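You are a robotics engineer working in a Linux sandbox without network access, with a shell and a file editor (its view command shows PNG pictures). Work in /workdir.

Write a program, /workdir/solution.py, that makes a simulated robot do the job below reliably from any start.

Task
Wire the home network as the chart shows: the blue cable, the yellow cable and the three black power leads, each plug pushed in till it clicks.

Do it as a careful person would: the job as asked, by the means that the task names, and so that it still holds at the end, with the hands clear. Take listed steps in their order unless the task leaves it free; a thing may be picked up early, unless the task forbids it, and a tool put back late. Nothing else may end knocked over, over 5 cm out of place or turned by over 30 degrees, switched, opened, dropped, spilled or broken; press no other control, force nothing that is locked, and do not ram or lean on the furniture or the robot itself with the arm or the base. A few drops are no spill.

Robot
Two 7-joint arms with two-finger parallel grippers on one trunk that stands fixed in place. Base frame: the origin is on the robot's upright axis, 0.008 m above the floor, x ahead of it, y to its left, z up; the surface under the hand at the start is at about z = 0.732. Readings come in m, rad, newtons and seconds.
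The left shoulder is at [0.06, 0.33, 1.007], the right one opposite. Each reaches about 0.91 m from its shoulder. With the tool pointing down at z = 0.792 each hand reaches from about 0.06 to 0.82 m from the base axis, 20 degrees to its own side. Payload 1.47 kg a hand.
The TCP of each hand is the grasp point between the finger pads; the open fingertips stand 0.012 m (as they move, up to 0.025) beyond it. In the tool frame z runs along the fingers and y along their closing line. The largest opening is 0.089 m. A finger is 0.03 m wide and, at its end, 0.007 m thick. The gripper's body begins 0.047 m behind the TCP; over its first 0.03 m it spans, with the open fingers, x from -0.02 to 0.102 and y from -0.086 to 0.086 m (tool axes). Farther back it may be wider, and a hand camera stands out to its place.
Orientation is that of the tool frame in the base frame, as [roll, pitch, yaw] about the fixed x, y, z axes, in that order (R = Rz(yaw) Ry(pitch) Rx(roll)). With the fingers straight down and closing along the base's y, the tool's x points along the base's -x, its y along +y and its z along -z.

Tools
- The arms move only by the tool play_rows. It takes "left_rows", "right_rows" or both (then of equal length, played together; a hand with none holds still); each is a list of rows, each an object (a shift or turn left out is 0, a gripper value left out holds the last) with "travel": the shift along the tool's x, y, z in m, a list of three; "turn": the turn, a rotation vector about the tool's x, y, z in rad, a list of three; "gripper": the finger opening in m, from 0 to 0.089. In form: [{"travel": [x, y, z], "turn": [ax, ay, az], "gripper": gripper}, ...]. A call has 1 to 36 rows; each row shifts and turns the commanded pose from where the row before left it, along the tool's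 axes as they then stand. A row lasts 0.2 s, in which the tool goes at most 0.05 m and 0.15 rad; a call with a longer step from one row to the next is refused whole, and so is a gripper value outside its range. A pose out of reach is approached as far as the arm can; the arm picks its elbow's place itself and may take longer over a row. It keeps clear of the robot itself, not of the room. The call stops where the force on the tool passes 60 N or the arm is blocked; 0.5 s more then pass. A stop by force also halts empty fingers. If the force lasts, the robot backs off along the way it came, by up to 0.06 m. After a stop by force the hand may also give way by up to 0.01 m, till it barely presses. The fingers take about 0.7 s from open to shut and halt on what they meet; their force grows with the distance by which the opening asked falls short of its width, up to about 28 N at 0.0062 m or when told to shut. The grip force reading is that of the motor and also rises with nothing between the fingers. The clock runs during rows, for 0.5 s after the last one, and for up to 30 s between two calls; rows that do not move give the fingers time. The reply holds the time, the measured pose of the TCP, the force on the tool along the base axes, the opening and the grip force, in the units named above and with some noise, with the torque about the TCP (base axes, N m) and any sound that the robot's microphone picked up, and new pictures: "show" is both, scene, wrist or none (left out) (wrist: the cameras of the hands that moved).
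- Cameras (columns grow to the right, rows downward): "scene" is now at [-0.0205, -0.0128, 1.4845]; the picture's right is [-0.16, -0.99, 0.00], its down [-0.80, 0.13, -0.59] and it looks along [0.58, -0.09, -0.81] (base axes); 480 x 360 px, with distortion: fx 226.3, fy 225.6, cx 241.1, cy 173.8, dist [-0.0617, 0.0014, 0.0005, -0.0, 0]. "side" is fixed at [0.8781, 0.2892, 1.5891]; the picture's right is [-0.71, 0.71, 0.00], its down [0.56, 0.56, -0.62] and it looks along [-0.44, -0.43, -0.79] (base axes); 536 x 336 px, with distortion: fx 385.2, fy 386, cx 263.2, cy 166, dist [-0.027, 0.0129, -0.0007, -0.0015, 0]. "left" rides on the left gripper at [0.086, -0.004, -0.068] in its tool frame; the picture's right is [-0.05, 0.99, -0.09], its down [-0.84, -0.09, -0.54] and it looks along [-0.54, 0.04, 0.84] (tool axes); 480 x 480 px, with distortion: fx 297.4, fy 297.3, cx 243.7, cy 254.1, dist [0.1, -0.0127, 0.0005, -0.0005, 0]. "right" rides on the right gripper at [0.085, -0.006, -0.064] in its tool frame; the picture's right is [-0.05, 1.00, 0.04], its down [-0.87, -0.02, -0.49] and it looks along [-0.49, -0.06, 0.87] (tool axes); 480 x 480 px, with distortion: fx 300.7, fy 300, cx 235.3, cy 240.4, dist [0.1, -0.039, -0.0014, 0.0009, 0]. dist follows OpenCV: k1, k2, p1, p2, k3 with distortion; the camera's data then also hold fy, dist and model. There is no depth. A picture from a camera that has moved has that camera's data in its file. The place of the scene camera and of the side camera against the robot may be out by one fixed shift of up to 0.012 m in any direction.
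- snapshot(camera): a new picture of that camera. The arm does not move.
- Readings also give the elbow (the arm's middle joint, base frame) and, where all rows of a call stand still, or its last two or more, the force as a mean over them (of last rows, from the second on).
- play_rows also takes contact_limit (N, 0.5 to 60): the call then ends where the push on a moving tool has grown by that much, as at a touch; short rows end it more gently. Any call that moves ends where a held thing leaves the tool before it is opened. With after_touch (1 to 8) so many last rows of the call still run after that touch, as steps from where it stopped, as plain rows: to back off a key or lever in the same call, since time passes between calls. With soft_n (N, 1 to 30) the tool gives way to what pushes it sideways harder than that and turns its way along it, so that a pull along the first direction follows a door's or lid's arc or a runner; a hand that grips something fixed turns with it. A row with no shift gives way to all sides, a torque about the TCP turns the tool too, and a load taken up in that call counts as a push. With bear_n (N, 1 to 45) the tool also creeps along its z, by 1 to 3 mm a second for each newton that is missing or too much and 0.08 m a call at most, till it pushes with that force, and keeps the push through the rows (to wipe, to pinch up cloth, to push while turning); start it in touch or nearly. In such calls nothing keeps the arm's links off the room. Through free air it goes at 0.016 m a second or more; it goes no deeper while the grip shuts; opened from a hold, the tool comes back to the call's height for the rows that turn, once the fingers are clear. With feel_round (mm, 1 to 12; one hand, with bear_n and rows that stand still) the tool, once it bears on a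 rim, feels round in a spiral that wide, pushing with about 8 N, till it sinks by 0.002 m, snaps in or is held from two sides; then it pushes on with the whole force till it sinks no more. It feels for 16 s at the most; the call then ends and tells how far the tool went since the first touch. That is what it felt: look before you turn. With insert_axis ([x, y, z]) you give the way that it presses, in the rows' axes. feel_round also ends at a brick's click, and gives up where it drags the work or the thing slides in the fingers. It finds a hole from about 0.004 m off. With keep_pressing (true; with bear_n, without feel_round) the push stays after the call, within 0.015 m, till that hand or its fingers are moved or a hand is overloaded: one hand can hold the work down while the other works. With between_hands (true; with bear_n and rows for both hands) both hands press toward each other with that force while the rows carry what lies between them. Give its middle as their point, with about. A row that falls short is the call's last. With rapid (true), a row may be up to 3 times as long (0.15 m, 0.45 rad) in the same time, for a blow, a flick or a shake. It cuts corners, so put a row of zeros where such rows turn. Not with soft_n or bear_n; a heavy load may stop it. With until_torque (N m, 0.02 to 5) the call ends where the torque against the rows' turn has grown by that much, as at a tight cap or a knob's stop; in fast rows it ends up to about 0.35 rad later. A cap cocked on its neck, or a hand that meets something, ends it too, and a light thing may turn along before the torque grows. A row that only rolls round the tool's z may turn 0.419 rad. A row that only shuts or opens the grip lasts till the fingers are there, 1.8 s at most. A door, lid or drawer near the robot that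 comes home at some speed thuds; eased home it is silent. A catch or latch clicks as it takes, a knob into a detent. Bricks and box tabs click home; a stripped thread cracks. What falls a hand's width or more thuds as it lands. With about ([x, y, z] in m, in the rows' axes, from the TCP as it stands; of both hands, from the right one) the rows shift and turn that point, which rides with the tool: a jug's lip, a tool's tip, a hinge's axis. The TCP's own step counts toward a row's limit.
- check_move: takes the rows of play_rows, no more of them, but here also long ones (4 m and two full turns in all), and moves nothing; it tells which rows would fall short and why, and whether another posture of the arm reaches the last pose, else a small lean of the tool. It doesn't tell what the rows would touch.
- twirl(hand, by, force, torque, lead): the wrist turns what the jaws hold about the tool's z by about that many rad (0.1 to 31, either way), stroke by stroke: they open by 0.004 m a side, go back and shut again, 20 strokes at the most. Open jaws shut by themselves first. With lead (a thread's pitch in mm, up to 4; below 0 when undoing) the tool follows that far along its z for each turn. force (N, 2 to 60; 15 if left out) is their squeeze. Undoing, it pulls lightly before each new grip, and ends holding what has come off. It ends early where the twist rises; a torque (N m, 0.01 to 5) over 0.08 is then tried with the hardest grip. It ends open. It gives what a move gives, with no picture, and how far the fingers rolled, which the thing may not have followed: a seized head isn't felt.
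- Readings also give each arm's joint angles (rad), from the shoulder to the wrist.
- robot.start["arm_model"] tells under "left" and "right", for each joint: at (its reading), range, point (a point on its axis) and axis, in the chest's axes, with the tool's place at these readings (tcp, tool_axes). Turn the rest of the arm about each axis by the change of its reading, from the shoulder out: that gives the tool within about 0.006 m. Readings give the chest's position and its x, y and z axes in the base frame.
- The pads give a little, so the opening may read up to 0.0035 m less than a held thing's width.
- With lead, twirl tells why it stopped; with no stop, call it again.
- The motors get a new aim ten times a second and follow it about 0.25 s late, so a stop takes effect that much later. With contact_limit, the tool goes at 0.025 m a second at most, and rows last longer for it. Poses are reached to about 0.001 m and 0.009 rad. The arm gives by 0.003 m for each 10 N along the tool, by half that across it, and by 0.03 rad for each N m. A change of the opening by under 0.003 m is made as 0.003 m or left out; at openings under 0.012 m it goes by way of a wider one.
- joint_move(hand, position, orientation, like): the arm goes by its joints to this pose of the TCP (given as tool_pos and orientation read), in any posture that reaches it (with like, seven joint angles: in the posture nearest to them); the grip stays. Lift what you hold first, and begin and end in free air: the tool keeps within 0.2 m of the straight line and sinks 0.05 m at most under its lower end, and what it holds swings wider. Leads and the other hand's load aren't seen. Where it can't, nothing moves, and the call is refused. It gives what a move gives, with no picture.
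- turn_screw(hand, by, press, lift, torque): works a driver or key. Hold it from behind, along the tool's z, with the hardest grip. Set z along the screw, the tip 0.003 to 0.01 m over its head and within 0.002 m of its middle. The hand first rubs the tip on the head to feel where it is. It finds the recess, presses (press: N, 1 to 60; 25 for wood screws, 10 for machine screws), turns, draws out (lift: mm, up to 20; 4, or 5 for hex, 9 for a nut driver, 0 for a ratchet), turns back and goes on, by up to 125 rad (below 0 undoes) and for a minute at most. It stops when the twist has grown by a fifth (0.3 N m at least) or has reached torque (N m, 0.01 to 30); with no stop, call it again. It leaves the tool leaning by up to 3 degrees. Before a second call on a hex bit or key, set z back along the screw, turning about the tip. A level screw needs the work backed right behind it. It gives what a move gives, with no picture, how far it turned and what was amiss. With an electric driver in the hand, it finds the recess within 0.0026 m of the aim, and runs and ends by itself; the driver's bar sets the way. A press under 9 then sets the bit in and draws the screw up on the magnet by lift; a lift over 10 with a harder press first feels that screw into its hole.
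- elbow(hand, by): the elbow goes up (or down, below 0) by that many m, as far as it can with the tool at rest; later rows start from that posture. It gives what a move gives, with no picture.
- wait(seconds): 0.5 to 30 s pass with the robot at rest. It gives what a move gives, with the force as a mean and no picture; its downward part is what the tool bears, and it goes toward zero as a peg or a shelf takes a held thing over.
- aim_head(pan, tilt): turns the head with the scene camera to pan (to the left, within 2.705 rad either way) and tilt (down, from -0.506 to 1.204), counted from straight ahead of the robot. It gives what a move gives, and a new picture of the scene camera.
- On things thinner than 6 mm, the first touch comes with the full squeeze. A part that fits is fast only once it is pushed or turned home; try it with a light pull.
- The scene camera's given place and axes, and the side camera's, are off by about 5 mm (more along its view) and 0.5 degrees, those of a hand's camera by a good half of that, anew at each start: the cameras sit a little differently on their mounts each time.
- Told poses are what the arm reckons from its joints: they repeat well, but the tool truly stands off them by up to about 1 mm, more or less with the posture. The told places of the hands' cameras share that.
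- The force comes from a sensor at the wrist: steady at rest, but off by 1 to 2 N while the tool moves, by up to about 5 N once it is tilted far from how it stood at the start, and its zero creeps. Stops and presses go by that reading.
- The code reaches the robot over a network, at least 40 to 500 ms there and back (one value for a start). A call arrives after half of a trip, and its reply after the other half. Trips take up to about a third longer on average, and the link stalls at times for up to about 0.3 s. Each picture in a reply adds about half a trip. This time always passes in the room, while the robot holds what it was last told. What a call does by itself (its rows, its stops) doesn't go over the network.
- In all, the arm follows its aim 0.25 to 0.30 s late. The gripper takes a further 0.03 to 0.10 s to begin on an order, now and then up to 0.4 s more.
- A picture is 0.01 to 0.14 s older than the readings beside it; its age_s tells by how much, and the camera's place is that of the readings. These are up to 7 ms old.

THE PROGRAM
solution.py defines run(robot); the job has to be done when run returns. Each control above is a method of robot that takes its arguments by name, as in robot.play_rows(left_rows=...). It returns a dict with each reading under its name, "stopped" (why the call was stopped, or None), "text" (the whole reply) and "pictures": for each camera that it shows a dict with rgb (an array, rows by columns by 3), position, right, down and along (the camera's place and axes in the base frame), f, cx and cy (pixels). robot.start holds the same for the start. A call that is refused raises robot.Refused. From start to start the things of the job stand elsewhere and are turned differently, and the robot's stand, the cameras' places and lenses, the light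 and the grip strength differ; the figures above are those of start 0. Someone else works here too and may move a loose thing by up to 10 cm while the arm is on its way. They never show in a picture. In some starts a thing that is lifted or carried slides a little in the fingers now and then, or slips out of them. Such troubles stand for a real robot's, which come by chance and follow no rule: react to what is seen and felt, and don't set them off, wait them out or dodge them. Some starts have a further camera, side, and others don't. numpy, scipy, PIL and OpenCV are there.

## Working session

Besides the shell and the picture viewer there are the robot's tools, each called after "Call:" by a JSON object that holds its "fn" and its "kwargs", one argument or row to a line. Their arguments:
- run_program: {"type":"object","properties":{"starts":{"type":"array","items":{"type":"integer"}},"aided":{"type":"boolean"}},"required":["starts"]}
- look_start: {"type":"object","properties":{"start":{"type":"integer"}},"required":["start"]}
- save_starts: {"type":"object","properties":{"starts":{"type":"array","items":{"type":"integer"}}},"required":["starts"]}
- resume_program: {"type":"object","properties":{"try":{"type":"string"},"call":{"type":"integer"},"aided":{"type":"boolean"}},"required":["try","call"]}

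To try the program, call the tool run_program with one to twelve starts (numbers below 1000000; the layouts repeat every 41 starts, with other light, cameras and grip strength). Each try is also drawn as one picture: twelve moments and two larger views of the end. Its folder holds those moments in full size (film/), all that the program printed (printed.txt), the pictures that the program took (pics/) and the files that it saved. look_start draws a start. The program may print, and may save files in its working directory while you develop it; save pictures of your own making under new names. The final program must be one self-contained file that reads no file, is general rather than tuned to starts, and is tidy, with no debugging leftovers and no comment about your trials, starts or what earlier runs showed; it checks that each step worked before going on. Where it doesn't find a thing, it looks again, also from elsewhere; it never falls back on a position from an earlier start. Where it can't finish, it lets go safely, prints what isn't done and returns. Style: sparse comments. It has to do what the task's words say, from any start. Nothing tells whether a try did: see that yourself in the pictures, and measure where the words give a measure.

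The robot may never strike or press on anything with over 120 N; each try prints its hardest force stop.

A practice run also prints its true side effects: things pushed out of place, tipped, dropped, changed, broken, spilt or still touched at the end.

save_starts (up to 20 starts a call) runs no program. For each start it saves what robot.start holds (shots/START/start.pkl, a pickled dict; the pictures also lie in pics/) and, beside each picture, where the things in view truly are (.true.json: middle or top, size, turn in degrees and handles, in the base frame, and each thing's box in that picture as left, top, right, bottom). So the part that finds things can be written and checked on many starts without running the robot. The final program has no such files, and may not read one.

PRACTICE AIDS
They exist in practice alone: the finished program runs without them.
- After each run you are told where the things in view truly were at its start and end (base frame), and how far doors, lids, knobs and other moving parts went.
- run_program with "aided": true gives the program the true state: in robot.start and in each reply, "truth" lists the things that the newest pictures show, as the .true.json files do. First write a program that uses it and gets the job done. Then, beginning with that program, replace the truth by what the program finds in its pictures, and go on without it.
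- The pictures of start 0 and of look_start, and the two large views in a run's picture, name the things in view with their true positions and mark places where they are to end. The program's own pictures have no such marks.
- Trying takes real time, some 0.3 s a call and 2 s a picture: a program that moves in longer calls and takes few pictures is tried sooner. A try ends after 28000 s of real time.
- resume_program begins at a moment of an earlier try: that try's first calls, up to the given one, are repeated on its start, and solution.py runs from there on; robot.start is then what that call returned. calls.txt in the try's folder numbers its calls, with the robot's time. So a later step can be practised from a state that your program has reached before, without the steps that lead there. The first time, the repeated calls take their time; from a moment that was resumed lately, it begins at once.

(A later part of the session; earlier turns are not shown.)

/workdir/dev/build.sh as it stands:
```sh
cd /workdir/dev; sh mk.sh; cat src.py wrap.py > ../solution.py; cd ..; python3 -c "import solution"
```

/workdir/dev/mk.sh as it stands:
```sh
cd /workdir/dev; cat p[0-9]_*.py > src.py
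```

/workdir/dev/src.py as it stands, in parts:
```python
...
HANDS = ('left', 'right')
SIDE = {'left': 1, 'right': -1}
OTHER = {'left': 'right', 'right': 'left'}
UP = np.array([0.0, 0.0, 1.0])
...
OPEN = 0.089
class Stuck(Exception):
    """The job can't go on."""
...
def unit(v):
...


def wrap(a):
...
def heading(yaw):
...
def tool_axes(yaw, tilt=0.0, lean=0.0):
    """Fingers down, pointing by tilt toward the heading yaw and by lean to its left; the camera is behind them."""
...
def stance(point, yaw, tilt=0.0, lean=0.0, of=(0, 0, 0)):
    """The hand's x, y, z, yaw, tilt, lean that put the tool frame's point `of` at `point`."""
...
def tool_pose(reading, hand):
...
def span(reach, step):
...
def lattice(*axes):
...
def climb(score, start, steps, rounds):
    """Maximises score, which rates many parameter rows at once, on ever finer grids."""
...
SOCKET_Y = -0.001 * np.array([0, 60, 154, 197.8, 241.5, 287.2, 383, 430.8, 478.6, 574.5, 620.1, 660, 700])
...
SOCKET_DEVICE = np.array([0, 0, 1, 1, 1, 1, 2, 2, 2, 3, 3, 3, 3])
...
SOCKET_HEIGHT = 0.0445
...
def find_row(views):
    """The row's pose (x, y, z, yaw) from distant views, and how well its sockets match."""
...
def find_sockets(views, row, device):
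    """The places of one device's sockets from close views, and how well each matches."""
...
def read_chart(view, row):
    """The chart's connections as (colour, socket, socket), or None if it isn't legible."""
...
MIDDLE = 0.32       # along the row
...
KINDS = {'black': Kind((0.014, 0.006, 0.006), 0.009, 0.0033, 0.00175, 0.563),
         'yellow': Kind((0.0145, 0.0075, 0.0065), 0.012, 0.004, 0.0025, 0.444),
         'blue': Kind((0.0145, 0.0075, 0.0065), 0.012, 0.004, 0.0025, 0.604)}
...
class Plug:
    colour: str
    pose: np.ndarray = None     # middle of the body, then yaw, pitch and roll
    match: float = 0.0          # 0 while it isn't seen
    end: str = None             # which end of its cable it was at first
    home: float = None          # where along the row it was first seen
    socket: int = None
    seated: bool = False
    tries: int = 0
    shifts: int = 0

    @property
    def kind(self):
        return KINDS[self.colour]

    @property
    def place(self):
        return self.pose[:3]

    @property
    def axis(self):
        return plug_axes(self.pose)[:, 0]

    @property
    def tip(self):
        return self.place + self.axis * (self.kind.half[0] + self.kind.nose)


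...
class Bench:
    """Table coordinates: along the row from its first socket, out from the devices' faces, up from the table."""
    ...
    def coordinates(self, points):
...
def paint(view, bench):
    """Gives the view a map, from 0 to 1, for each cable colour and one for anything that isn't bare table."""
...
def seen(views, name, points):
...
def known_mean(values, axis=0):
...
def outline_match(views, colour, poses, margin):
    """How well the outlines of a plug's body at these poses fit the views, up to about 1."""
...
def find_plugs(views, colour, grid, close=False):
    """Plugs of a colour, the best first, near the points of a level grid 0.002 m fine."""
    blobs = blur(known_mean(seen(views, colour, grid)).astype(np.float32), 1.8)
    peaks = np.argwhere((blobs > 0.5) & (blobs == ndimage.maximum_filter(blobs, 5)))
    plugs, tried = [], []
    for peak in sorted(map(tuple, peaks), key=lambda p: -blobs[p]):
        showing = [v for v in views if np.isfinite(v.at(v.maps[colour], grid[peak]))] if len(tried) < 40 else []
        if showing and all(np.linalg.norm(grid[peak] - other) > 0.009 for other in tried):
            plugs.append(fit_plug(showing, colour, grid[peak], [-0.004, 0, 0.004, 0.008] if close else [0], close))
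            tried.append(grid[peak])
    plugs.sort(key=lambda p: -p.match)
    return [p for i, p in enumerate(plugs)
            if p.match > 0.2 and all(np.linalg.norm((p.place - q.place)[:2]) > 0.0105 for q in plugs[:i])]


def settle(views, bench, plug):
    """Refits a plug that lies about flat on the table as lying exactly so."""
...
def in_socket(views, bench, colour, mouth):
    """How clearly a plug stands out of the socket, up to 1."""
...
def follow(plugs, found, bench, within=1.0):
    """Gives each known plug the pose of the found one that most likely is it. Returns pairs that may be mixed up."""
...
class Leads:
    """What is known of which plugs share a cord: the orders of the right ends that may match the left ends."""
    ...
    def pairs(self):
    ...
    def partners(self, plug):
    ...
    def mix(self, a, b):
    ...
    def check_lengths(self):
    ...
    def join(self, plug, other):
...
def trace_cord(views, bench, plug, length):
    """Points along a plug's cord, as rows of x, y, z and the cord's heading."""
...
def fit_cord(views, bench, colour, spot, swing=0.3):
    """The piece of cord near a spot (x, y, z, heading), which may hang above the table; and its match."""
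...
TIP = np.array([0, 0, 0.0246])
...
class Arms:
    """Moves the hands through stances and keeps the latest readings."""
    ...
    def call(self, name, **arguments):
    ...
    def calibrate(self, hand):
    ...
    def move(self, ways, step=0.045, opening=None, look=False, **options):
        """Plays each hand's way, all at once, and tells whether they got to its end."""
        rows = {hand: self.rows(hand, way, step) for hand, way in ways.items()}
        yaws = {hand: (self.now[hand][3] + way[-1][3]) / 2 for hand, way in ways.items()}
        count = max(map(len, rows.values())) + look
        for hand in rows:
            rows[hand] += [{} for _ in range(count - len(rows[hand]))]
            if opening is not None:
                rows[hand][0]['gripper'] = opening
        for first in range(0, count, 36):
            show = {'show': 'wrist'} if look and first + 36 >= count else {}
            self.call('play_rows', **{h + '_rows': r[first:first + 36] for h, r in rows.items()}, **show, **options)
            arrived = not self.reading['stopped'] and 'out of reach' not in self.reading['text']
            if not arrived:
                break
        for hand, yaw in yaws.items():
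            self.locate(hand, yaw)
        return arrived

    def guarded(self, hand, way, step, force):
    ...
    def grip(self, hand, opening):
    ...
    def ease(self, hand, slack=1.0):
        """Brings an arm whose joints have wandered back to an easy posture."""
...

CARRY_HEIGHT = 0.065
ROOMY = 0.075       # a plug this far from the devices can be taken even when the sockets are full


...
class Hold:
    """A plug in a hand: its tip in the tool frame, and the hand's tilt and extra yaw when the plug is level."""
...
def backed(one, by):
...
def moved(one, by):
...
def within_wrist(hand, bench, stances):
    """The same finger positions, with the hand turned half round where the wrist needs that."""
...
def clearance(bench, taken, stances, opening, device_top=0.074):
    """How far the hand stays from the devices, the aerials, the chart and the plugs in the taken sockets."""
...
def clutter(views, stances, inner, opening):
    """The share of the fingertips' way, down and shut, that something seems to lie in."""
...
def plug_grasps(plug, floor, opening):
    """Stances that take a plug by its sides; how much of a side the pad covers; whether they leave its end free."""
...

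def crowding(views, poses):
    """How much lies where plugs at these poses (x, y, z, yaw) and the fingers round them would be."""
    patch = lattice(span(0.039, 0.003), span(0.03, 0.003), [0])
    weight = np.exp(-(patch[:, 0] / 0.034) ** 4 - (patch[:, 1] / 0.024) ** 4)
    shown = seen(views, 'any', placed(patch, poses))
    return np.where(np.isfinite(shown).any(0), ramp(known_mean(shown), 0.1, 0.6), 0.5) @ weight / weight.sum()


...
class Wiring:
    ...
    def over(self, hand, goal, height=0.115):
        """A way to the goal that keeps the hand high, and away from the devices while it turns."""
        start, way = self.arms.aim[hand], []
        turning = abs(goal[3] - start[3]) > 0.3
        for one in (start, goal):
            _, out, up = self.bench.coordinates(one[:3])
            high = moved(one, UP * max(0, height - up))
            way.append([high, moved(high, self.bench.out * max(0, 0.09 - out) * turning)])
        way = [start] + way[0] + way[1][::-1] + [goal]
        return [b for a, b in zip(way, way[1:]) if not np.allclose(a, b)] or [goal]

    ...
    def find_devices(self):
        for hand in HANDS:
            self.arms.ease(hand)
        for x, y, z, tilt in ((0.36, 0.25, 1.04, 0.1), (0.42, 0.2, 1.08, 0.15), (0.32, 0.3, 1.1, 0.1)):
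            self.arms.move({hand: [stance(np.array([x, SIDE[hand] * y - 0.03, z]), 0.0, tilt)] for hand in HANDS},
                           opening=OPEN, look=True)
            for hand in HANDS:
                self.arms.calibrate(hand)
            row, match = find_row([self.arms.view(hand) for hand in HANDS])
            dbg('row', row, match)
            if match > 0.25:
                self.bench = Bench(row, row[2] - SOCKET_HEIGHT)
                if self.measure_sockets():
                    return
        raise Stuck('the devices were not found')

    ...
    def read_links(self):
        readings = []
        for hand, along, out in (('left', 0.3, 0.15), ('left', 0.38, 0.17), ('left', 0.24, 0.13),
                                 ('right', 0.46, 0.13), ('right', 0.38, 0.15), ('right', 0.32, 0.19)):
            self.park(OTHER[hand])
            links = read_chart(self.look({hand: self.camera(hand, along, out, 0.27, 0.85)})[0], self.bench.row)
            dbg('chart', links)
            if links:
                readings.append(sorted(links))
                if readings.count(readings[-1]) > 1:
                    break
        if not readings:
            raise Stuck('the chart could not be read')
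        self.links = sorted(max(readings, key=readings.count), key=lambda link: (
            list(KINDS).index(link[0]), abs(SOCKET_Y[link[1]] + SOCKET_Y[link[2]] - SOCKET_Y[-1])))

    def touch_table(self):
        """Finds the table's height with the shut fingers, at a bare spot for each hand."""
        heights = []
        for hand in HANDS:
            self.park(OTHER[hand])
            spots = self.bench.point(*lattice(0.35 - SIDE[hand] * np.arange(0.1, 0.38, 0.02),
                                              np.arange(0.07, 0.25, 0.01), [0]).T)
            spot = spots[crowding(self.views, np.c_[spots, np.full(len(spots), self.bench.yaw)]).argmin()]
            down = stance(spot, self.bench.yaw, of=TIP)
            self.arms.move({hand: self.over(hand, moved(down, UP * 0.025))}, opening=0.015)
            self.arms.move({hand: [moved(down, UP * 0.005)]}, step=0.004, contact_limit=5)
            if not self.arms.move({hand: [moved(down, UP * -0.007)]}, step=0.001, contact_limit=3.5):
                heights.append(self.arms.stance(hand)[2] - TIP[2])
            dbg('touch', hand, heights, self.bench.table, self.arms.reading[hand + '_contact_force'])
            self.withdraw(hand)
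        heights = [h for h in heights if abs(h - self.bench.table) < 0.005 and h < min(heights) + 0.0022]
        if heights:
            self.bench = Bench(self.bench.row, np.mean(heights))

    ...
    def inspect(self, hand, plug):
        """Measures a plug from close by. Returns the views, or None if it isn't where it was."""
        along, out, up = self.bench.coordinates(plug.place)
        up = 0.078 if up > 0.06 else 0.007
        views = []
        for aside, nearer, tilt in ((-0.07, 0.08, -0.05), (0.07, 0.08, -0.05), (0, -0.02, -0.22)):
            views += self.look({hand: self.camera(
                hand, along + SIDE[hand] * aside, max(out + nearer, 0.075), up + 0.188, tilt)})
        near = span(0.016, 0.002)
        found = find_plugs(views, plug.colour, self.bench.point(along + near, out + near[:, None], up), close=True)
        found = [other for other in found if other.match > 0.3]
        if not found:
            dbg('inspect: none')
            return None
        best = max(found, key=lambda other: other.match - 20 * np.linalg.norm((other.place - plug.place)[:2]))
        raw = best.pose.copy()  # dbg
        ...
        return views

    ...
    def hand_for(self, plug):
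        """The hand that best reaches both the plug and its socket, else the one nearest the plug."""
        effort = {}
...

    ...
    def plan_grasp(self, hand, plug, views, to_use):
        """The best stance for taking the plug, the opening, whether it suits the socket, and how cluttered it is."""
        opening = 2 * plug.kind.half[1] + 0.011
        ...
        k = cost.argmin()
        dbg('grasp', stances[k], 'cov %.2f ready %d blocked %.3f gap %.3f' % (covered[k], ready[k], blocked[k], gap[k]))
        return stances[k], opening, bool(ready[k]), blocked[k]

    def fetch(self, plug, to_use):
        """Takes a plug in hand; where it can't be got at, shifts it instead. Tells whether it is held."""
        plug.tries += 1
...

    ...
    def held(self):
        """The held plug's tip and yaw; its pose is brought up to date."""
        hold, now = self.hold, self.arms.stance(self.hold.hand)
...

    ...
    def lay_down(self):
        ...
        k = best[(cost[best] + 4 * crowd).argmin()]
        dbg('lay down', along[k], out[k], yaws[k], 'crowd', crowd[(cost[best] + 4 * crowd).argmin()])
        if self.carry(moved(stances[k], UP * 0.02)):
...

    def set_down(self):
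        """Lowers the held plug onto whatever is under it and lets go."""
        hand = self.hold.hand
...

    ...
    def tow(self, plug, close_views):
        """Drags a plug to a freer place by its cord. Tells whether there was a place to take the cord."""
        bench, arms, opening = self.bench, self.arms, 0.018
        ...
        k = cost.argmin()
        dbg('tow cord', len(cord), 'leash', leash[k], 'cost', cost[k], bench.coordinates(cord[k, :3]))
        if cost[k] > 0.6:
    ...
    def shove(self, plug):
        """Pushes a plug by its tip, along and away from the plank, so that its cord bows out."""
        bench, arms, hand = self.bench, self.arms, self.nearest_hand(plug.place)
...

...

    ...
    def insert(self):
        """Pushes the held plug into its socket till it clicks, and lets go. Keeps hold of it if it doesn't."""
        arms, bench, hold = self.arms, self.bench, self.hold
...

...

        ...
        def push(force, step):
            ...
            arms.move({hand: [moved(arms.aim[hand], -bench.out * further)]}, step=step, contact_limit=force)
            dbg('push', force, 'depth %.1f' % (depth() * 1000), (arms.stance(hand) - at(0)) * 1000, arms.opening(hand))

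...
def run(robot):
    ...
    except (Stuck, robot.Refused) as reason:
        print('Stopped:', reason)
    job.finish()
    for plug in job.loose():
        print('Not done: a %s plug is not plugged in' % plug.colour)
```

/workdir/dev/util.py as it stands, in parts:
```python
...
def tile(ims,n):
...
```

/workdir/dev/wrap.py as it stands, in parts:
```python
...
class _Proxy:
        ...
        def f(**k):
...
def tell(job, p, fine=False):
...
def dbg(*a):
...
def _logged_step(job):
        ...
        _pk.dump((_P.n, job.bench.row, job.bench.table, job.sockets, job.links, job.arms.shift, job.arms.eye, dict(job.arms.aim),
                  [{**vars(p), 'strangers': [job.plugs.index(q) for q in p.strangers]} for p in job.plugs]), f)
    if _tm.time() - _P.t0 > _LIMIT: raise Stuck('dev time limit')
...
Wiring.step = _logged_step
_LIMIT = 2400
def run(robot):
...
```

```bash
cd /workdir/dev && python3 - <<'E'
s=open('p4_plugs.py').read()
s=s.replace("""    tries: int = 0
    shifts: int = 0
""","""    tries: int = 0              # to plug it in
    shifts: int = 0             # tries to get it out of the way
    misses: int = 0             # failed grasps in a row
""")
open('p4_plugs.py','w').write(s)
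s=open('p6_plan.py').read()
s=s.replace("""ROOMY = 0.075       # a plug this far from the devices can be taken even when the sockets are full
""","")
s=s.replace('''def crowding(''','''def cord_grasps(hand, bench, spots):
    """Stances that pinch a cord on the table at spots given as rows of x, y, z and the cord's heading."""
    return within_wrist(hand, bench, np.c_[spots[:, :2], np.full(len(spots), bench.table + TIP[2]),
                                           spots[:, 3] + np.pi, np.zeros((len(spots), 2))])


def crowding(''')
s+='''

def under_cord(bench, plug, points):
    """Which points the plug's cord may come to lie on when it is plugged in."""
    socket = -SOCKET_Y[plug.socket]
    first, last = sorted((socket, (socket + bench.coordinates(plug.place)[0]) / 2))
    along, out, _ = bench.coordinates(points)
    return (along > first - 0.06) & (along < last + 0.06) & (out < 0.19)
'''
open('p6_plan.py','w').write(s)
s=open('wrap.py').read()
s=s.replace("[{**vars(p), 'strangers': [job.plugs.index(q) for q in p.strangers]} for p in job.plugs]","[dict(vars(p)) for p in job.plugs]").replace('_LIMIT = 2400','_LIMIT = 3000')
open('wrap.py','w').write(s)
E
cat > p7_job.py <<'E'


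# ---------------------------------------------------------------- the job

class Wiring:
    def __init__(self, robot):
        self.arms = Arms(robot)
        self.bench = None
        self.sockets = np.zeros((len(SOCKET_Y), 3))
        self.links = []
        self.plugs = [Plug(colour, end=end) for colour in ['black'] * 3 + ['yellow', 'blue'] for end in HANDS]
        self.leads = Leads(self.plugs)
        self.views, self.mirages = [], []
        self.hold = None

    # ---- getting about

    def camera(self, hand, along, out, up, tilt):
        return stance(self.bench.point(along, out, up), self.bench.yaw, tilt, of=self.arms.eye[hand])

    def aside(self, hand):
        return self.camera(hand, 0.35 - SIDE[hand] * 0.55, 0.24, 0.29, 0.0)

    def over(self, hand, goal, height=0.115):
        """A way to the goal that keeps the hand high, and away from the devices while it turns."""
        start, ends = self.arms.now[hand], []
        turning = abs(goal[3] - start[3]) > 0.3
        for one in (start, goal):
            _, out, up = self.bench.coordinates(one[:3])
            high = moved(one, UP * max(0, height - up))
            ends.append([high, moved(high, self.bench.out * max(0, 0.09 - out) * turning)])
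        way = [start] + ends[0] + ends[1][::-1] + [goal]
        return [b for a, b in zip(way, way[1:]) if np.abs(a - b).max() > 0.001][:-1] + [goal]

    def look(self, goals):
        if not self.arms.move({hand: self.over(hand, goal) for hand, goal in goals.items()}, opening=OPEN, look=True):
            for hand, goal in goals.items():
                self.arms.guarded(hand, self.over(hand, goal), 0.02, 15)
        return [paint(self.arms.view(hand), self.bench) for hand in goals]

    def look_closely(self, hand, point):
        along, out, up = self.bench.coordinates(point)
        self.park(OTHER[hand])
        return [self.look({hand: self.camera(hand, along + SIDE[hand] * aside, max(out + nearer, 0.075), up + 0.188, tilt)})[0]
                for aside, nearer, tilt in ((-0.07, 0.08, -0.05), (0.07, 0.08, -0.05), (0, -0.02, -0.22))]

    def park(self, *hands):
        ways = {hand: self.over(hand, self.aside(hand)) for hand in hands
                if np.abs(self.aside(hand) - self.arms.now[hand]).max() > 0.03}
        if ways:
            self.arms.move(ways)

    def withdraw(self, hand):
        start = backed(self.arms.now[hand], 0.035)
        up = self.bench.coordinates(start[:3])[2]
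        self.arms.move({hand: [start, moved(start, UP * max(0.005, 0.115 - up))]}, step=0.02)

    def taken(self):
        return [self.bench.coordinates(self.sockets[plug.socket])[0] for plug in self.plugs if plug.seated]

    def nearest_hand(self, point):
        return min(HANDS, key=lambda hand: np.linalg.norm(point - self.arms.shoulder[hand]))

    # ---- getting to know the place

    def find_devices(self):
        for hand in HANDS:
            self.arms.ease(hand, 0.5)
        for x, y, z, tilt in ((0.36, 0.25, 1.04, 0.1), (0.42, 0.2, 1.08, 0.15), (0.32, 0.3, 1.1, 0.1)):
            self.arms.move({hand: [stance(np.array([x, SIDE[hand] * y - 0.03, z]), 0.0, tilt)] for hand in HANDS},
                           opening=OPEN, look=True)
            for hand in HANDS:
                self.arms.calibrate(hand)
            row, match = find_row([self.arms.view(hand) for hand in HANDS])
            dbg('row', row, match)
            if match > 0.25:
                self.bench = Bench(row, row[2] - SOCKET_HEIGHT)
                if self.measure_sockets():
                    return
        raise Stuck('the devices were not found')

    def measure_sockets(self):
        matches = np.zeros(len(SOCKET_Y))
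        for devices in ((0, 2), (1, 3)):
            readings = {hand: [] for hand in HANDS}
            for aside, *rest in ((-0.04, 0.15, 0.14, 0.42), (0, 0.105, 0.195, 0.1), (0.04, 0.15, 0.14, 0.42)):
                self.look({hand: self.camera(hand, aside - SOCKET_Y[SOCKET_DEVICE == device].mean(), *rest)
                           for hand, device in zip(HANDS, devices)})
                for hand in HANDS:
                    self.arms.calibrate(hand)
                    readings[hand].append(self.arms.reading)
            for hand, device in zip(HANDS, devices):
                views, own = [self.arms.view(hand, reading) for reading in readings[hand]], SOCKET_DEVICE == device
                self.sockets[own], matches[own] = find_sockets(views, self.bench.row, device)
        x, y, z = self.sockets.T
        line = np.polyfit(y, x, 1)
        dbg('sockets', matches, (np.polyval(line, y) - x) * 1000, (z - z.mean()) * 1000, np.diff(y) * -1000)
        if matches.mean() < 0.7 or np.abs(np.polyval(line, y) - x).max() > 0.004 or np.ptp(z) > 0.007:
            return False
        row = np.array([np.polyval(line, y[0]), y[0], z.mean(), -np.arctan(line[0])])
        self.bench = Bench(row, row[2] - SOCKET_HEIGHT)
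        return True

    def read_links(self):
        readings = []
        for hand, along, out in (('left', 0.3, 0.15), ('left', 0.38, 0.17), ('left', 0.24, 0.13),
                                 ('right', 0.46, 0.13), ('right', 0.38, 0.15), ('right', 0.32, 0.19)):
            self.park(OTHER[hand])
            links = read_chart(self.look({hand: self.camera(hand, along, out, 0.27, 0.85)})[0], self.bench.row)
            dbg('chart', links)
            if links:
                readings.append(sorted(links, key=lambda link: link[1:]))
                if readings.count(readings[-1]) > 1:
                    break
        if not readings:
            raise Stuck('the chart could not be read')
        self.links = max(readings, key=readings.count)

    def touch_table(self):
        """Finds the table's height with the fingers, at a bare spot for each hand."""
        heights = []
        for hand in HANDS:
            self.park(OTHER[hand])
            spots = self.bench.point(*lattice(0.35 - SIDE[hand] * np.arange(0.1, 0.38, 0.02),
                                              np.arange(0.07, 0.25, 0.01), [0]).T)
            spot = spots[crowding(self.views, np.c_[spots, np.full(len(spots), self.bench.yaw)]).argmin()]
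            down = stance(spot, self.bench.yaw, of=TIP)
            self.arms.move({hand: self.over(hand, moved(down, UP * 0.025))}, opening=0.015)
            self.arms.guarded(hand, [moved(down, UP * 0.005)], 0.004, 5)
            if not self.arms.guarded(hand, [moved(down, UP * -0.007)], 0.001, 3.5):
                heights.append(self.arms.now[hand][2] - TIP[2] - 0.0006)
            dbg('touch', hand, heights, self.bench.table, self.arms.reading[hand + '_contact_force'])
            self.withdraw(hand)
        heights = [h for h in heights if abs(h - self.bench.table) < 0.005 and h < min(heights) + 0.0022]
        if heights:
            self.bench = Bench(self.bench.row, np.mean(heights))

    # ---- finding plugs

    def loose(self, colour=None):
        return [plug for plug in self.plugs if not plug.seated and colour in (None, plug.colour)]

    def survey(self):
        """Looks over the table, checks the seated plugs and finds the loose ones."""
        bench, self.views, widened = self.bench, [], False
        for aside, *rest in ((0.35, 0.27, 0.27, -0.15), (0.15, 0.27, 0.27, -0.15),
                             (0.15, 0.21, 0.25, 0.05), (0.35, 0.21, 0.25, 0.05)):
            self.views += self.look({hand: self.camera(hand, 0.35 - SIDE[hand] * aside, *rest) for hand in HANDS})
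        for plug in self.plugs:
            if plug.seated and in_socket(self.views, bench, plug.colour, self.sockets[plug.socket]) < 0.12:
                dbg('UNSEATED', plug.socket)
                plug.seated = False
        for colour in filter(self.loose, KINDS):
            plugs = self.loose(colour)
            found = [one for one in find_plugs(self.views, colour, bench.grid(-0.13, 0.86, 0.004, 0.34, 0.007))
                     if one.match > 0.55 or all(np.linalg.norm(one.place - place) > 0.008 for place in self.mirages)]
            for region in ((-0.13, 0.86, -0.08, 0.01, 0.078), (-0.13, 0.86, 0.01, 0.32, 0.018),
                           (-0.13, 0.86, 0.04, 0.32, 0.03), (0.84, 1.1, -0.05, 0.34, 0.007)):
                if sum(one.match > 0.5 for one in found) < len(plugs):
                    if region[0] > 0 and not widened:
                        self.views, widened = self.views + self.look({'right': self.aside('right')}), True
                    found += [one for one in find_plugs(self.views, colour, bench.grid(*region)) if one.match > 0.5]
                    found = distinct(found)
            for pair in follow(plugs, found, bench):
                dbg('MIX', [tell(self, p) for p in pair])
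                self.leads.mix(*pair)
            dbg('survey', colour, np.round([f.match for f in found[:9]], 2), [tell(self, p) for p in plugs])
        for plug in self.loose():
            if plug.home is None and plug.match:
                plug.home = bench.coordinates(plug.place)[0]
        self.leads.check_lengths()
        for hand in HANDS:
            self.arms.ease(hand)

    def inspect(self, hand, plug):
        """Measures a plug from close by. Returns the views, or None if it isn't where it was."""
        along, out, up = self.bench.coordinates(plug.place)
        up = up if plug.match else 0.007
        views = self.look_closely(hand, self.bench.point(along, out, up))
        near = span(0.016, 0.002)
        found = find_plugs(views, plug.colour, self.bench.point(along + near, out + near[:, None], up), close=True)
        found = [one for one in found if one.match > 0.3 and plug is min(
            self.loose(plug.colour), key=lambda known: np.linalg.norm(one.place - known.place) if known.home else 1)]
        if not found:
            dbg('inspect: none')
            self.mirages.append(plug.place)
            return None
        best = max(found, key=lambda one: one.match - 20 * np.linalg.norm((one.place - plug.place)[:2]))
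        raw = best.pose.copy()  # dbg
        settle(views, self.bench, best)
        plug.pose, plug.match = best.pose, best.match
        dbg('inspect', tell(self, plug, True), 'raw', round((raw[2] - self.bench.table) * 1000, 1), raw[4:])
        return views

    def haul_up(self, colour):
        """Draws back a cord of this colour that runs over the table's edge. Tells whether there was one."""
        edge = np.r_[lattice([-0.092], np.arange(0.0, 0.296, 0.002), [0.003]),
                     lattice(np.arange(-0.092, 0.85, 0.002), [0.296], [0.003])]
        spots = self.bench.point(*edge.T)
        shown = known_mean(seen(self.views, colour, spots)) * (np.abs(edge[:, 0] - 0.8) > 0.015)
        for plug in self.loose(colour):
            if plug.match:
                shown[np.linalg.norm(spots - plug.place, axis=1) < 0.1] = 0
        k = shown.argmax()
        dbg('haul', colour, edge[k], shown[k])
        if shown[k] > 0.4:
            inward = unit(self.bench.point(MIDDLE, 0.05, 0.003) - spots[k])
            self.drag(colour, np.r_[spots[k], np.arctan2(inward[1], inward[0])], spots[k] + 0.15 * inward, 1.5)
        return shown[k] > 0.4

    # ---- taking and laying down

    def reaches_socket(self, hand, plug, yaw, tilt):
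        mouth = self.sockets[plug.socket] + self.bench.out * 0.012
        at = np.array([stance(mouth, *pair, of=TIP) for pair in np.broadcast(yaw, tilt)])
        return (self.arms.stretch(hand, at) < 1) & (clearance(self.bench, [], at, 0.015, 0.0) > 0)

    def hand_for(self, plug):
        """The hand that best reaches both the plug and its socket, else the one nearest the plug."""
        effort = {}
        for hand in HANDS:
            stretch = self.arms.stretch(hand, stance(plug.place, plug.pose[3], 0.25, of=TIP))
            if stretch < 1 and self.reaches_socket(hand, plug, self.bench.yaw, 0.25)[0]:
                effort[hand] = stretch + (SIDE[hand] * wrap(plug.pose[3] - self.bench.yaw) < -0.5)
        return min(effort, key=effort.get) if effort else self.nearest_hand(plug.place)

    def plan_grasp(self, hand, plug, views, to_use):
        """The best stance for taking the plug, the opening, whether it suits the socket, and how cluttered it is."""
        opening = 2 * plug.kind.half[1] + 0.011
        up = self.bench.coordinates(plug.place)[2]
        floor = up - plug.kind.half[2] if up > 0.06 else 0.0
        stances, covered, ready = plug_grasps(plug, self.bench.table + floor, opening)
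        stances = within_wrist(hand, self.bench, stances)
        gap = clearance(self.bench, self.taken(), stances, opening, floor - 0.006 if floor else 0.074)
        able = (gap > 0.003) & (covered > 0.14) & (self.arms.stretch(hand, stances) < 1.015)
        if not able.any():
            return None
        stances, covered, ready, gap = stances[able], covered[able], ready[able], gap[able]
        ready &= self.reaches_socket(hand, plug, stances[:, 3] - wrap(plug.pose[3] - self.bench.yaw), stances[:, 4])
        blocked = clutter(views, stances, plug.kind.half[1] + 0.0025, opening)
        cost = (12 * blocked - covered + 0.5 * np.abs(stances[:, 5]) + 0.2 * np.abs(np.abs(stances[:, 4]) - 0.12)
                + 0.4 * (to_use & ~ready) + 30 * np.maximum(0, 0.008 - gap))
        k = cost.argmin()
        dbg('grasp', stances[k, 3:], 'cov %.2f ready %d blocked %.3f gap %.3f' % (covered[k], ready[k], blocked[k], gap[k]))
        return stances[k], opening, bool(ready[k]), blocked[k]

    def fetch(self, plug, to_use):
        """Takes a plug in hand; where it can't be got at, shifts it instead. Tells whether it is held."""
        unsure = len(self.leads.partners(plug)) > 1
        hand = self.hand_for(plug) if to_use and not unsure and not plug.misses else self.nearest_hand(plug.place)
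        dbg('FETCH' if to_use else 'SHIFT', hand, tell(self, plug), 'socket', plug.socket, 'tries', plug.tries, 'unsure' * unsure)
        views = self.inspect(hand, plug)
        if not views:
            return False
        grasp = self.plan_grasp(hand, plug, views, to_use)
        plug.misses += 1
        awkward = not grasp or (grasp[3] > 0.045) != (plug.misses % 3 == 0)
        if awkward and (self.tow(plug, views) or not grasp and self.shove(plug)):
            return False
        if grasp and self.pick(hand, plug, *grasp[:3]):
            plug.misses = 0
            if unsure and hand == plug.end:
                self.tug()
        return self.hold is not None

    def pick(self, hand, plug, goal, opening, ready):
        arms, width = self.arms, 2 * plug.kind.half[1]
        if not arms.move({hand: self.over(hand, backed(goal, 0.042))}, step=0.03, opening=opening, look=True):
            self.withdraw(hand)
            return False
        view = paint(arms.view(hand), self.bench)
        pose, match = climb(lambda poses: outline_match([view], plug.colour, poses, 0.0015),
                            plug.pose, [0.0007, 0.0007, 0, 0.03, 0, 0], 1)
        dbg('hover', match, (pose - plug.pose)[:4] * 1000)
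        if match < 0.4 * plug.match or np.linalg.norm(pose[:3] - plug.place) > 0.004:
            dbg('MOVED', match, (pose - plug.pose)[:4] * 1000)
            self.withdraw(hand)
            return False
        if arms.guarded(hand, [backed(goal, 0.014)], 0.005, 6):
            arms.guarded(hand, [goal], 0.002, 5)
        short = np.linalg.norm(arms.now[hand][:3] - goal[:3])
        spare = arms.grip(hand, width - 0.004) - width if short < 0.005 else -1
        dbg('pick short %.4f spare %.4f' % (short, spare), arms.reading[hand + '_contact_force'])
        if not -0.003 < spare < 0.003:
            arms.grip(hand, opening)
            self.withdraw(hand)
            return False
        point, tool = tool_pose(arms.reading, hand)
        axis = plug.axis @ tool
        arms.move({hand: [backed(arms.now[hand], 0.004)]})
        spare = arms.grip(hand, 0) - width
        dbg('width', spare)
        self.hold = Hold(hand, plug, (plug.tip - point) @ tool * [1, 0, 1], np.arctan(-axis[2] / axis[0]),
                         np.pi * SIDE[hand] * (axis[0] > 0), ready and short < 0.003 and -0.0009 < spare < 0.0013)
        arms.guarded(hand, [backed(arms.now[hand], 0.024)], 0.008, 12)
        return self.holding()

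    def holding(self):
        if self.hold and self.arms.opening(self.hold.hand) < 0.009:
            dbg('LOST', self.arms.opening(self.hold.hand))
            self.release()
        return self.hold is not None

    def release(self):
        hand, kind, self.hold = self.hold.hand, self.hold.plug.kind, None
        self.arms.grip(hand, 2 * kind.half[1] + 0.011)
        self.withdraw(hand)

    def held(self):
        """The held plug's tip and yaw; its pose is brought up to date."""
        hold, now = self.hold, self.arms.now[self.hold.hand]
        tip, yaw, kind = now[:3] + tool_axes(*now[3:]) @ hold.tip, now[3] - hold.turn, hold.plug.kind
        hold.plug.pose = np.r_[tip - heading(yaw) * (kind.half[0] + kind.nose), yaw, 0, 0]
        return tip, yaw

    def carry(self, *goals):
        """Carries the held plug through the stances; if its cord catches, tries once more from higher up."""
        hand = self.hold.hand
        for height, force in ((CARRY_HEIGHT, 9), (2 * CARRY_HEIGHT, 9)):
            way = self.over(hand, goals[0], height + self.hold.tip[2]) + list(goals[1:])
            arrived = self.arms.guarded(hand, way, 0.03, force)
            self.held()
            if not self.holding() or arrived:
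                return self.hold is not None
            dbg('SNAG', tell(self, self.hold.plug), self.arms.reading[hand + '_contact_force'])
        return False

    def lay_down(self, clear_of=None):
        """Lays the held plug on a bare spot: out of another plug's way, else where a hand can go on to its socket."""
        hold, bench = self.hold, self.bench
        plug, yaw = hold.plug, self.held()[1]
        along, out, turn = lattice(np.arange(-0.05, 0.78, 0.015), np.arange(0.08, 0.265, 0.01), span(0.5, 0.5)).T
        yaws = bench.yaw + np.clip(yaw - bench.yaw + turn, -1.9, 1.9)
        places = bench.point(along, out, 0.003)
        tips = places + heading(yaws) * (plug.kind.half[0] + plug.kind.nose) + UP * (plug.kind.half[2] - 0.0025)
        stances = np.c_[tips - tool_axes(yaws + hold.turn, hold.tilt) @ hold.tip, yaws + hold.turn,
                        np.tile([hold.tilt, 0], (len(yaws), 1))]
        way = places - plug.place
        cost = np.linalg.norm(way, axis=1) + np.maximum(0, -way @ plug.axis) / 2 + 0.06 * np.abs(turn)
        cost += 10 * np.maximum(0, self.arms.stretch(hold.hand, stances) - 0.96)
        cost += SIDE[hold.hand] * (stances[:, 3] - bench.yaw) < -0.5
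        if clear_of:
            cost += under_cord(bench, clear_of, places, 0.025)
        else:
            cost += 10 * np.maximum(0, self.arms.stretch(self.nearest_hand(self.sockets[plug.socket]), stances) - 0.88)
        for other in self.leads.partners(plug):
            if other.match:
                taut = np.linalg.norm(places - other.place, axis=1) - plug.kind.length
                cost += 10 * np.maximum(0, taut + 0.06) if other.seated else np.maximum(0, taut)
        best = np.argsort(cost)[:700]
        crowd = crowding(self.views, np.c_[places, yaws][best])
        k = best[(cost[best] + 4 * crowd).argmin()]
        dbg('lay down', along[k], out[k], yaws[k], 'crowd', crowd[(cost[best] + 4 * crowd).argmin()])
        if self.carry(moved(stances[k], UP * 0.02)):
            self.arms.guarded(hold.hand, [stances[k]], 0.003, 4)
        if self.hold:
            self.set_down()

    def set_down(self):
        """Lowers the held plug onto whatever is under it and lets go."""
        hand = self.hold.hand
        drop = self.held()[0][2] - self.bench.table - self.hold.plug.kind.half[2]
        if drop > 0.012:
            self.arms.guarded(hand, [moved(self.arms.now[hand], -UP * drop)], 0.003, 4)
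            self.held()
        self.release()

    # ---- shifting a plug that can't be got at

    def tow(self, plug, close_views):
        """Drags a plug to a freer place by its cord. Tells whether there was a place to take the cord."""
        bench, views = self.bench, close_views + self.views
        cord = trace_cord(views, bench, plug, 0.34)[2:]
        if not len(cord):
            return False
        hand = self.nearest_hand(plug.place)
        stances = cord_grasps(hand, bench, cord)
        leash = np.linalg.norm(cord[:, :3] - plug.place, axis=1)
        cost = leash + 2 * clutter(views, stances + np.r_[UP * 0.002, 0, 0, 0], plug.kind.cord + 0.004, PINCH)
        cost += clearance(bench, self.taken(), stances, PINCH) < 0.004
        cost += (bench.coordinates(cord[:, :3])[1] > 0.295) | (self.arms.stretch(hand, stances) > 1.01)
        k = cost.argmin()
        dbg('tow cord', len(cord), 'leash', leash[k], 'cost', cost[k], bench.coordinates(cord[k, :3]))
        if cost[k] > 0.6:
            return False
        way = cord[k, :3] - plug.place
        turn, travel = lattice(span(1.2, 0.1), np.arange(0.04, 0.17, 0.01)).T
        yaws = np.arctan2(way[1], way[0]) + turn
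        places = np.r_[plug.place[:2], bench.table + 0.003] + heading(yaws) * travel[:, None]
        ends = places + heading(yaws) * leash[k]
        along, out, _ = bench.coordinates(ends)
        cost = (travel + 0.03 * np.abs(turn) + 1.5 * crowding(views, np.c_[places, yaws])
                + 4 * np.maximum(0, 0.075 - bench.coordinates(places)[1])
                + (np.abs(out - 0.18) > 0.11) + (np.abs(along - 0.35) > 0.42))
        j = cost.argmin()
        dbg('tow to', bench.coordinates(places[j]), along[j], out[j], turn[j], cost[j])
        return self.drag(plug.colour, cord[k], ends[j])

    def drag(self, colour, spot, goal, swing=0.3):
        """Pinches a cord near the spot (x, y, z, heading) and draws it to the goal. Tells whether it got at it."""
        bench, arms, hand = self.bench, self.arms, self.nearest_hand(spot[:3])
        spot, match = fit_cord(self.look_closely(hand, spot[:3]), bench, colour, spot, swing)
        pinch = cord_grasps(hand, bench, spot[None])[0]
        dbg('cord', bench.coordinates(spot[:3]), spot[3], match)
        if match < 0.35 or clearance(bench, self.taken(), pinch[None], PINCH)[0] < 0:
            return False
        way = goal - spot[:3]
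        yaw = pinch[3] + wrap(np.arctan2(way[1], way[0]) - spot[3]) / 2
        end = np.r_[goal[:2], pinch[2] + 0.015, bench.yaw + SIDE[hand] * max(-0.5, SIDE[hand] * (yaw - bench.yaw)), 0, 0]
        if arms.move({hand: self.over(hand, backed(pinch, 0.04))}, step=0.03, opening=PINCH):
            if arms.guarded(hand, [backed(pinch, 0.004)], 0.004, 6):
                arms.guarded(hand, [backed(pinch, -0.003)], 0.001, 3.5)
            arms.move({hand: [backed(arms.now[hand], 0.0003)]})
            width = arms.grip(hand, 0)
            dbg('pinch', width, arms.now[hand][2] - pinch[2], arms.reading[hand + '_contact_force'])
            if width > 0.0015:
                arms.guarded(hand, [backed(pinch, 0.015), end], 0.012, 8)
                arms.guarded(hand, [backed(arms.now[hand], -0.008)], 0.004, 5)
            arms.grip(hand, PINCH + 0.006)
        self.withdraw(hand)
        return True

    def shove(self, plug):
        """Pushes a plug by its tip, along and away from the plank, so that its cord bows out."""
        bench, arms, hand = self.bench, self.arms, self.nearest_hand(plug.place)
        along, out, _ = bench.coordinates(plug.tip)
        toward = -np.sign(plug.axis @ bench.along)

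        def at(on, away):
            point = bench.point(along + toward * (on - 0.007), max(out, 0.0175) + away, 0.003)
            return stance(point, bench.yaw, 0.1, of=TIP)
        dbg('shove')
        self.park(OTHER[hand])
        if (arms.move({hand: self.over(hand, backed(at(-0.01, 0.005), 0.09))}, step=0.03, opening=0)
                and arms.guarded(hand, [at(-0.01, 0.003), at(-0.006, 0)], 0.003, 5)):
            arms.guarded(hand, [at(0.006, 0), at(0.075, 0.018)], 0.004, 8)
        self.withdraw(hand)
        return True

    # ---- telling the black leads apart

    def tug(self):
        """Draws the held plug outward, while the other hand watches, till it shows which far plug is on its cord."""
        bench, hold, leads = self.bench, self.hold, self.leads
        plug, watcher, length = hold.plug, OTHER[hold.hand], hold.plug.kind.length
        others = [other for other in self.loose(plug.colour) if other.end != plug.end and other.match]
        middle = np.mean([bench.coordinates(other.place)[0] for other in others] + [0.35 - SIDE[watcher] * 0.3])
        grid = bench.grid(middle - 0.28, middle + 0.28, 0.004, 0.32, 0.007)

        def watch():
            if others:
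                follow(others, find_plugs([paint(self.arms.view(watcher), bench)], plug.colour, grid), bench, 0.04)
            return {other: other.place for other in others if other.match}
        self.look({watcher: self.camera(watcher, middle, 0.28, 0.32, 0.05)})
        before = watch()
        tip, yaw = self.held()
        along, out, _ = bench.coordinates(tip)
        yaw += wrap(bench.yaw + SIDE[hold.hand] * np.pi / 2 - yaw)
        far = [other.place for other in leads.partners(plug) if other.home]
        outward = -SIDE[hold.hand]
        for tip in bench.point(np.arange(along, 0.35 + outward * 0.54, outward * 0.02), max(out, 0.08), 0.035):
            if far and np.linalg.norm(far - tip, axis=1).max() < length - 0.02:
                continue
            arrived = self.arms.guarded(hold.hand, [hold.at(tip, yaw)], 0.01, 6)
            self.held()
            if not self.holding():
                return
            now = watch()
            leads.check_lengths()
            taut = [other for other in leads.partners(plug)
                    if other.match and np.linalg.norm(other.place - plug.place) > length - 0.045]
            came = {other: (now[other] - before[other]) @ bench.along * outward for other in now if other in before}
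            drawn = [other for other in taut if (came.get(other, 0) > 0.045 if arrived else other.seated)]
            dbg('tug', arrived, tell(self, plug), [(tell(self, o), round(came.get(o, 0) * 1000), round(np.linalg.norm(o.place - plug.place) * 1000)) for o in others], len(leads.orders))
            if len(drawn) == 1:
                leads.join(plug, drawn[0])
            if not arrived or len(leads.partners(plug)) == 1:
                dbg('PAIRS', [(tell(self, a), tell(self, b)) for a, b in leads.pairs()[:3]], len(leads.orders))
                return

    # ---- plugging in

    def insert(self):
        """Pushes the held plug into its socket till it clicks, and lets go. Keeps hold of it if it doesn't."""
        arms, bench, hold = self.arms, self.bench, self.hold
        hand, plug, mouth = hold.hand, hold.plug, self.sockets[hold.plug.socket]

        def at(out, up=0.0):
            return hold.at(mouth + bench.out * out + UP * up, bench.yaw)

        def depth():
            return (mouth - self.held()[0]) @ bench.out

        def push(force, step):
            further = plug.kind.nose - depth() + 0.003 + force * 0.00017
            arms.guarded(hand, [moved(arms.now[hand], -bench.out * further)], step, force)
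            dbg('push', force, 'depth %.1f' % (depth() * 1000), (arms.now[hand] - at(0))[1:] * 1000, arms.opening(hand))

        def feel():
            arms.call('play_rows', **{hand + '_rows': [{}] * 3}, bear_n=14, feel_round=6, about=hold.tip.tolist(),
                      insert_axis=(-bench.out @ tool_axes(*at(0)[3:])).tolist())
            dbg('FEEL', 'depth %.1f' % (depth() * 1000), (arms.now[hand] - at(0))[1:] * 1000, arms.opening(hand))
            if not clicked() and np.abs(arms.now[hand] - at(0))[3:].max() > 0.03:
                arms.guarded(hand, [hold.at(self.held()[0], bench.yaw)], 0.002, 20)

        def clicked():
            return arms.sounds.count('snap') > clicks
        if not hold.firm or not self.reaches_socket(hand, plug, *at(0)[3:5])[0]:
            return
        if not self.carry(at(0.08, 0.02), at(0.012, 0.018), at(0.008)):
            return
        dbg('before', tell(self, plug, True))
        clicks = arms.sounds.count('snap')
        for rise in (None, 0.0, 0.003, -0.003):
            arms.guarded(hand, [at(0.003, rise or 0.0)], 0.003, 25)
            if rise is None:
                push(14, 0.002)
            else:
                feel()
            for force in (28, 46):
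                if not clicked() and depth() > 0.002:
                    push(force, 0.001)
            if clicked():
                plug.seated = True
                dbg('SEATED', plug.socket)
                self.release()
            if not self.holding():
                return
            arms.move({hand: [moved(arms.now[hand], bench.out * (depth() + 0.004))]}, step=0.003)
        arms.move({hand: [at(0.03)]}, step=0.005)
        self.holding()

    # ---- the whole job

    def assign(self):
        """Gives each plug its socket: the leads go to the links in their order along the row."""
        free = [link for link in self.links if not any(p.seated and p.socket in link[1:] for p in self.plugs)]
        for left, right in sorted(self.leads.pairs(), key=lambda pair: pair[1].home or 1):
            seated = {plug.socket for plug in (left, right) if plug.seated}
            link = next(one for one in (self.links if seated else free) if one[0] == left.colour and seated <= set(one))
            free = [one for one in free if one != link]
            left.socket, right.socket = link[1:]

    def turn(self, plug):
        """The order of work. Plugs that cross over go early, while the cords they may catch on are slack."""
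        link = next(link for link in self.links if plug.socket in link[1:])
        side = int(-SOCKET_Y[list(link[1:])].mean() > MIDDLE)
        crosses = plug.end != HANDS[side]
        return side if crosses and plug.colour == 'black' else 2 + 2 * side + crosses

    def in_the_way(self, plug):
        return [other for other in self.loose() if other is not plug and plug.match and other.match
                and other.shifts < 3 and under_cord(self.bench, plug, other.place)]

    def urgency(self, plug):
        rivals = sum(self.turn(other) == self.turn(plug) for other in self.in_the_way(plug))
        return plug.tries // 5, self.turn(plug), rivals, self.bench.coordinates(plug.place)[1] if plug.match else 1

    def step(self):
        """Gets the next plug one step on."""
        self.assign()
        plug = min(self.loose(), key=self.urgency)
        socket, others = plug.socket, self.in_the_way(plug)
        if others:
            other = min(others, key=lambda one: one.shifts)
            other.shifts += 1
            if self.fetch(other, False):
                self.lay_down(plug)
            return
        plug.tries += 1 if plug.match else 3
        if not plug.match and (self.haul_up(plug.colour) or plug.pose is None):
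            return
        if self.fetch(plug, True):
            self.assign()
            if plug.socket == socket and len(self.leads.partners(plug)) == 1:
                self.insert()
        if self.hold:
            self.lay_down()

    def work(self):
        self.find_devices()
        self.read_links()
        self.survey()
        self.touch_table()
        for _ in range(50):
            self.step()
            self.survey()
            if not self.loose():
                return

    def finish(self):
        if self.hold:
            self.set_down()
        if self.bench:
            self.park(*HANDS)


def run(robot):
    job = Wiring(robot)
    for part in (job.work, job.finish):
        try:
            part()
        except (Stuck, robot.Refused) as reason:
            print('Stopped:', reason)
    for plug in job.loose():
        print('Not done: a %s plug is not plugged in' % plug.colour)
E
python3 - <<'E'
s=open('p4_plugs.py').read()
s=s.replace('''    plugs.sort(key=lambda p: -p.match)
    return [p for i, p in enumerate(plugs)
            if p.match > 0.2 and all(np.linalg.norm((p.place - q.place)[:2]) > 0.0105 for q in plugs[:i])]
''','''    return distinct(plugs)


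def distinct(plugs):
    plugs = sorted(plugs, key=lambda p: -p.match)
    return [p for i, p in enumerate(plugs)
            if p.match > 0.2 and all(np.linalg.norm((p.place - q.place)[:2]) > 0.0105 for q in plugs[:i])]
''')
open('p4_plugs.py','w').write(s)
s=open('p6_plan.py').read()
s=s.replace("CARRY_HEIGHT = 0.065\n","CARRY_HEIGHT = 0.065\nPINCH = 0.018       # the opening for taking a cord\n")
s=s.replace("def under_cord(bench, plug, points):","def under_cord(bench, plug, points, margin=0.0):")
s=s.replace("return (along > first - 0.06) & (along < last + 0.06) & (out < 0.19)","return np.max([first - 0.06 - along, along - last - 0.06, out - 0.19], 0) < margin")
open('p6_plan.py','w').write(s)
E
sh build.sh; python3 -m pyflakes src.py 2>&1 | grep -v -e "'dbg'" -e "'tell'"
```

```text
python3.13: No module named pyflakes
```

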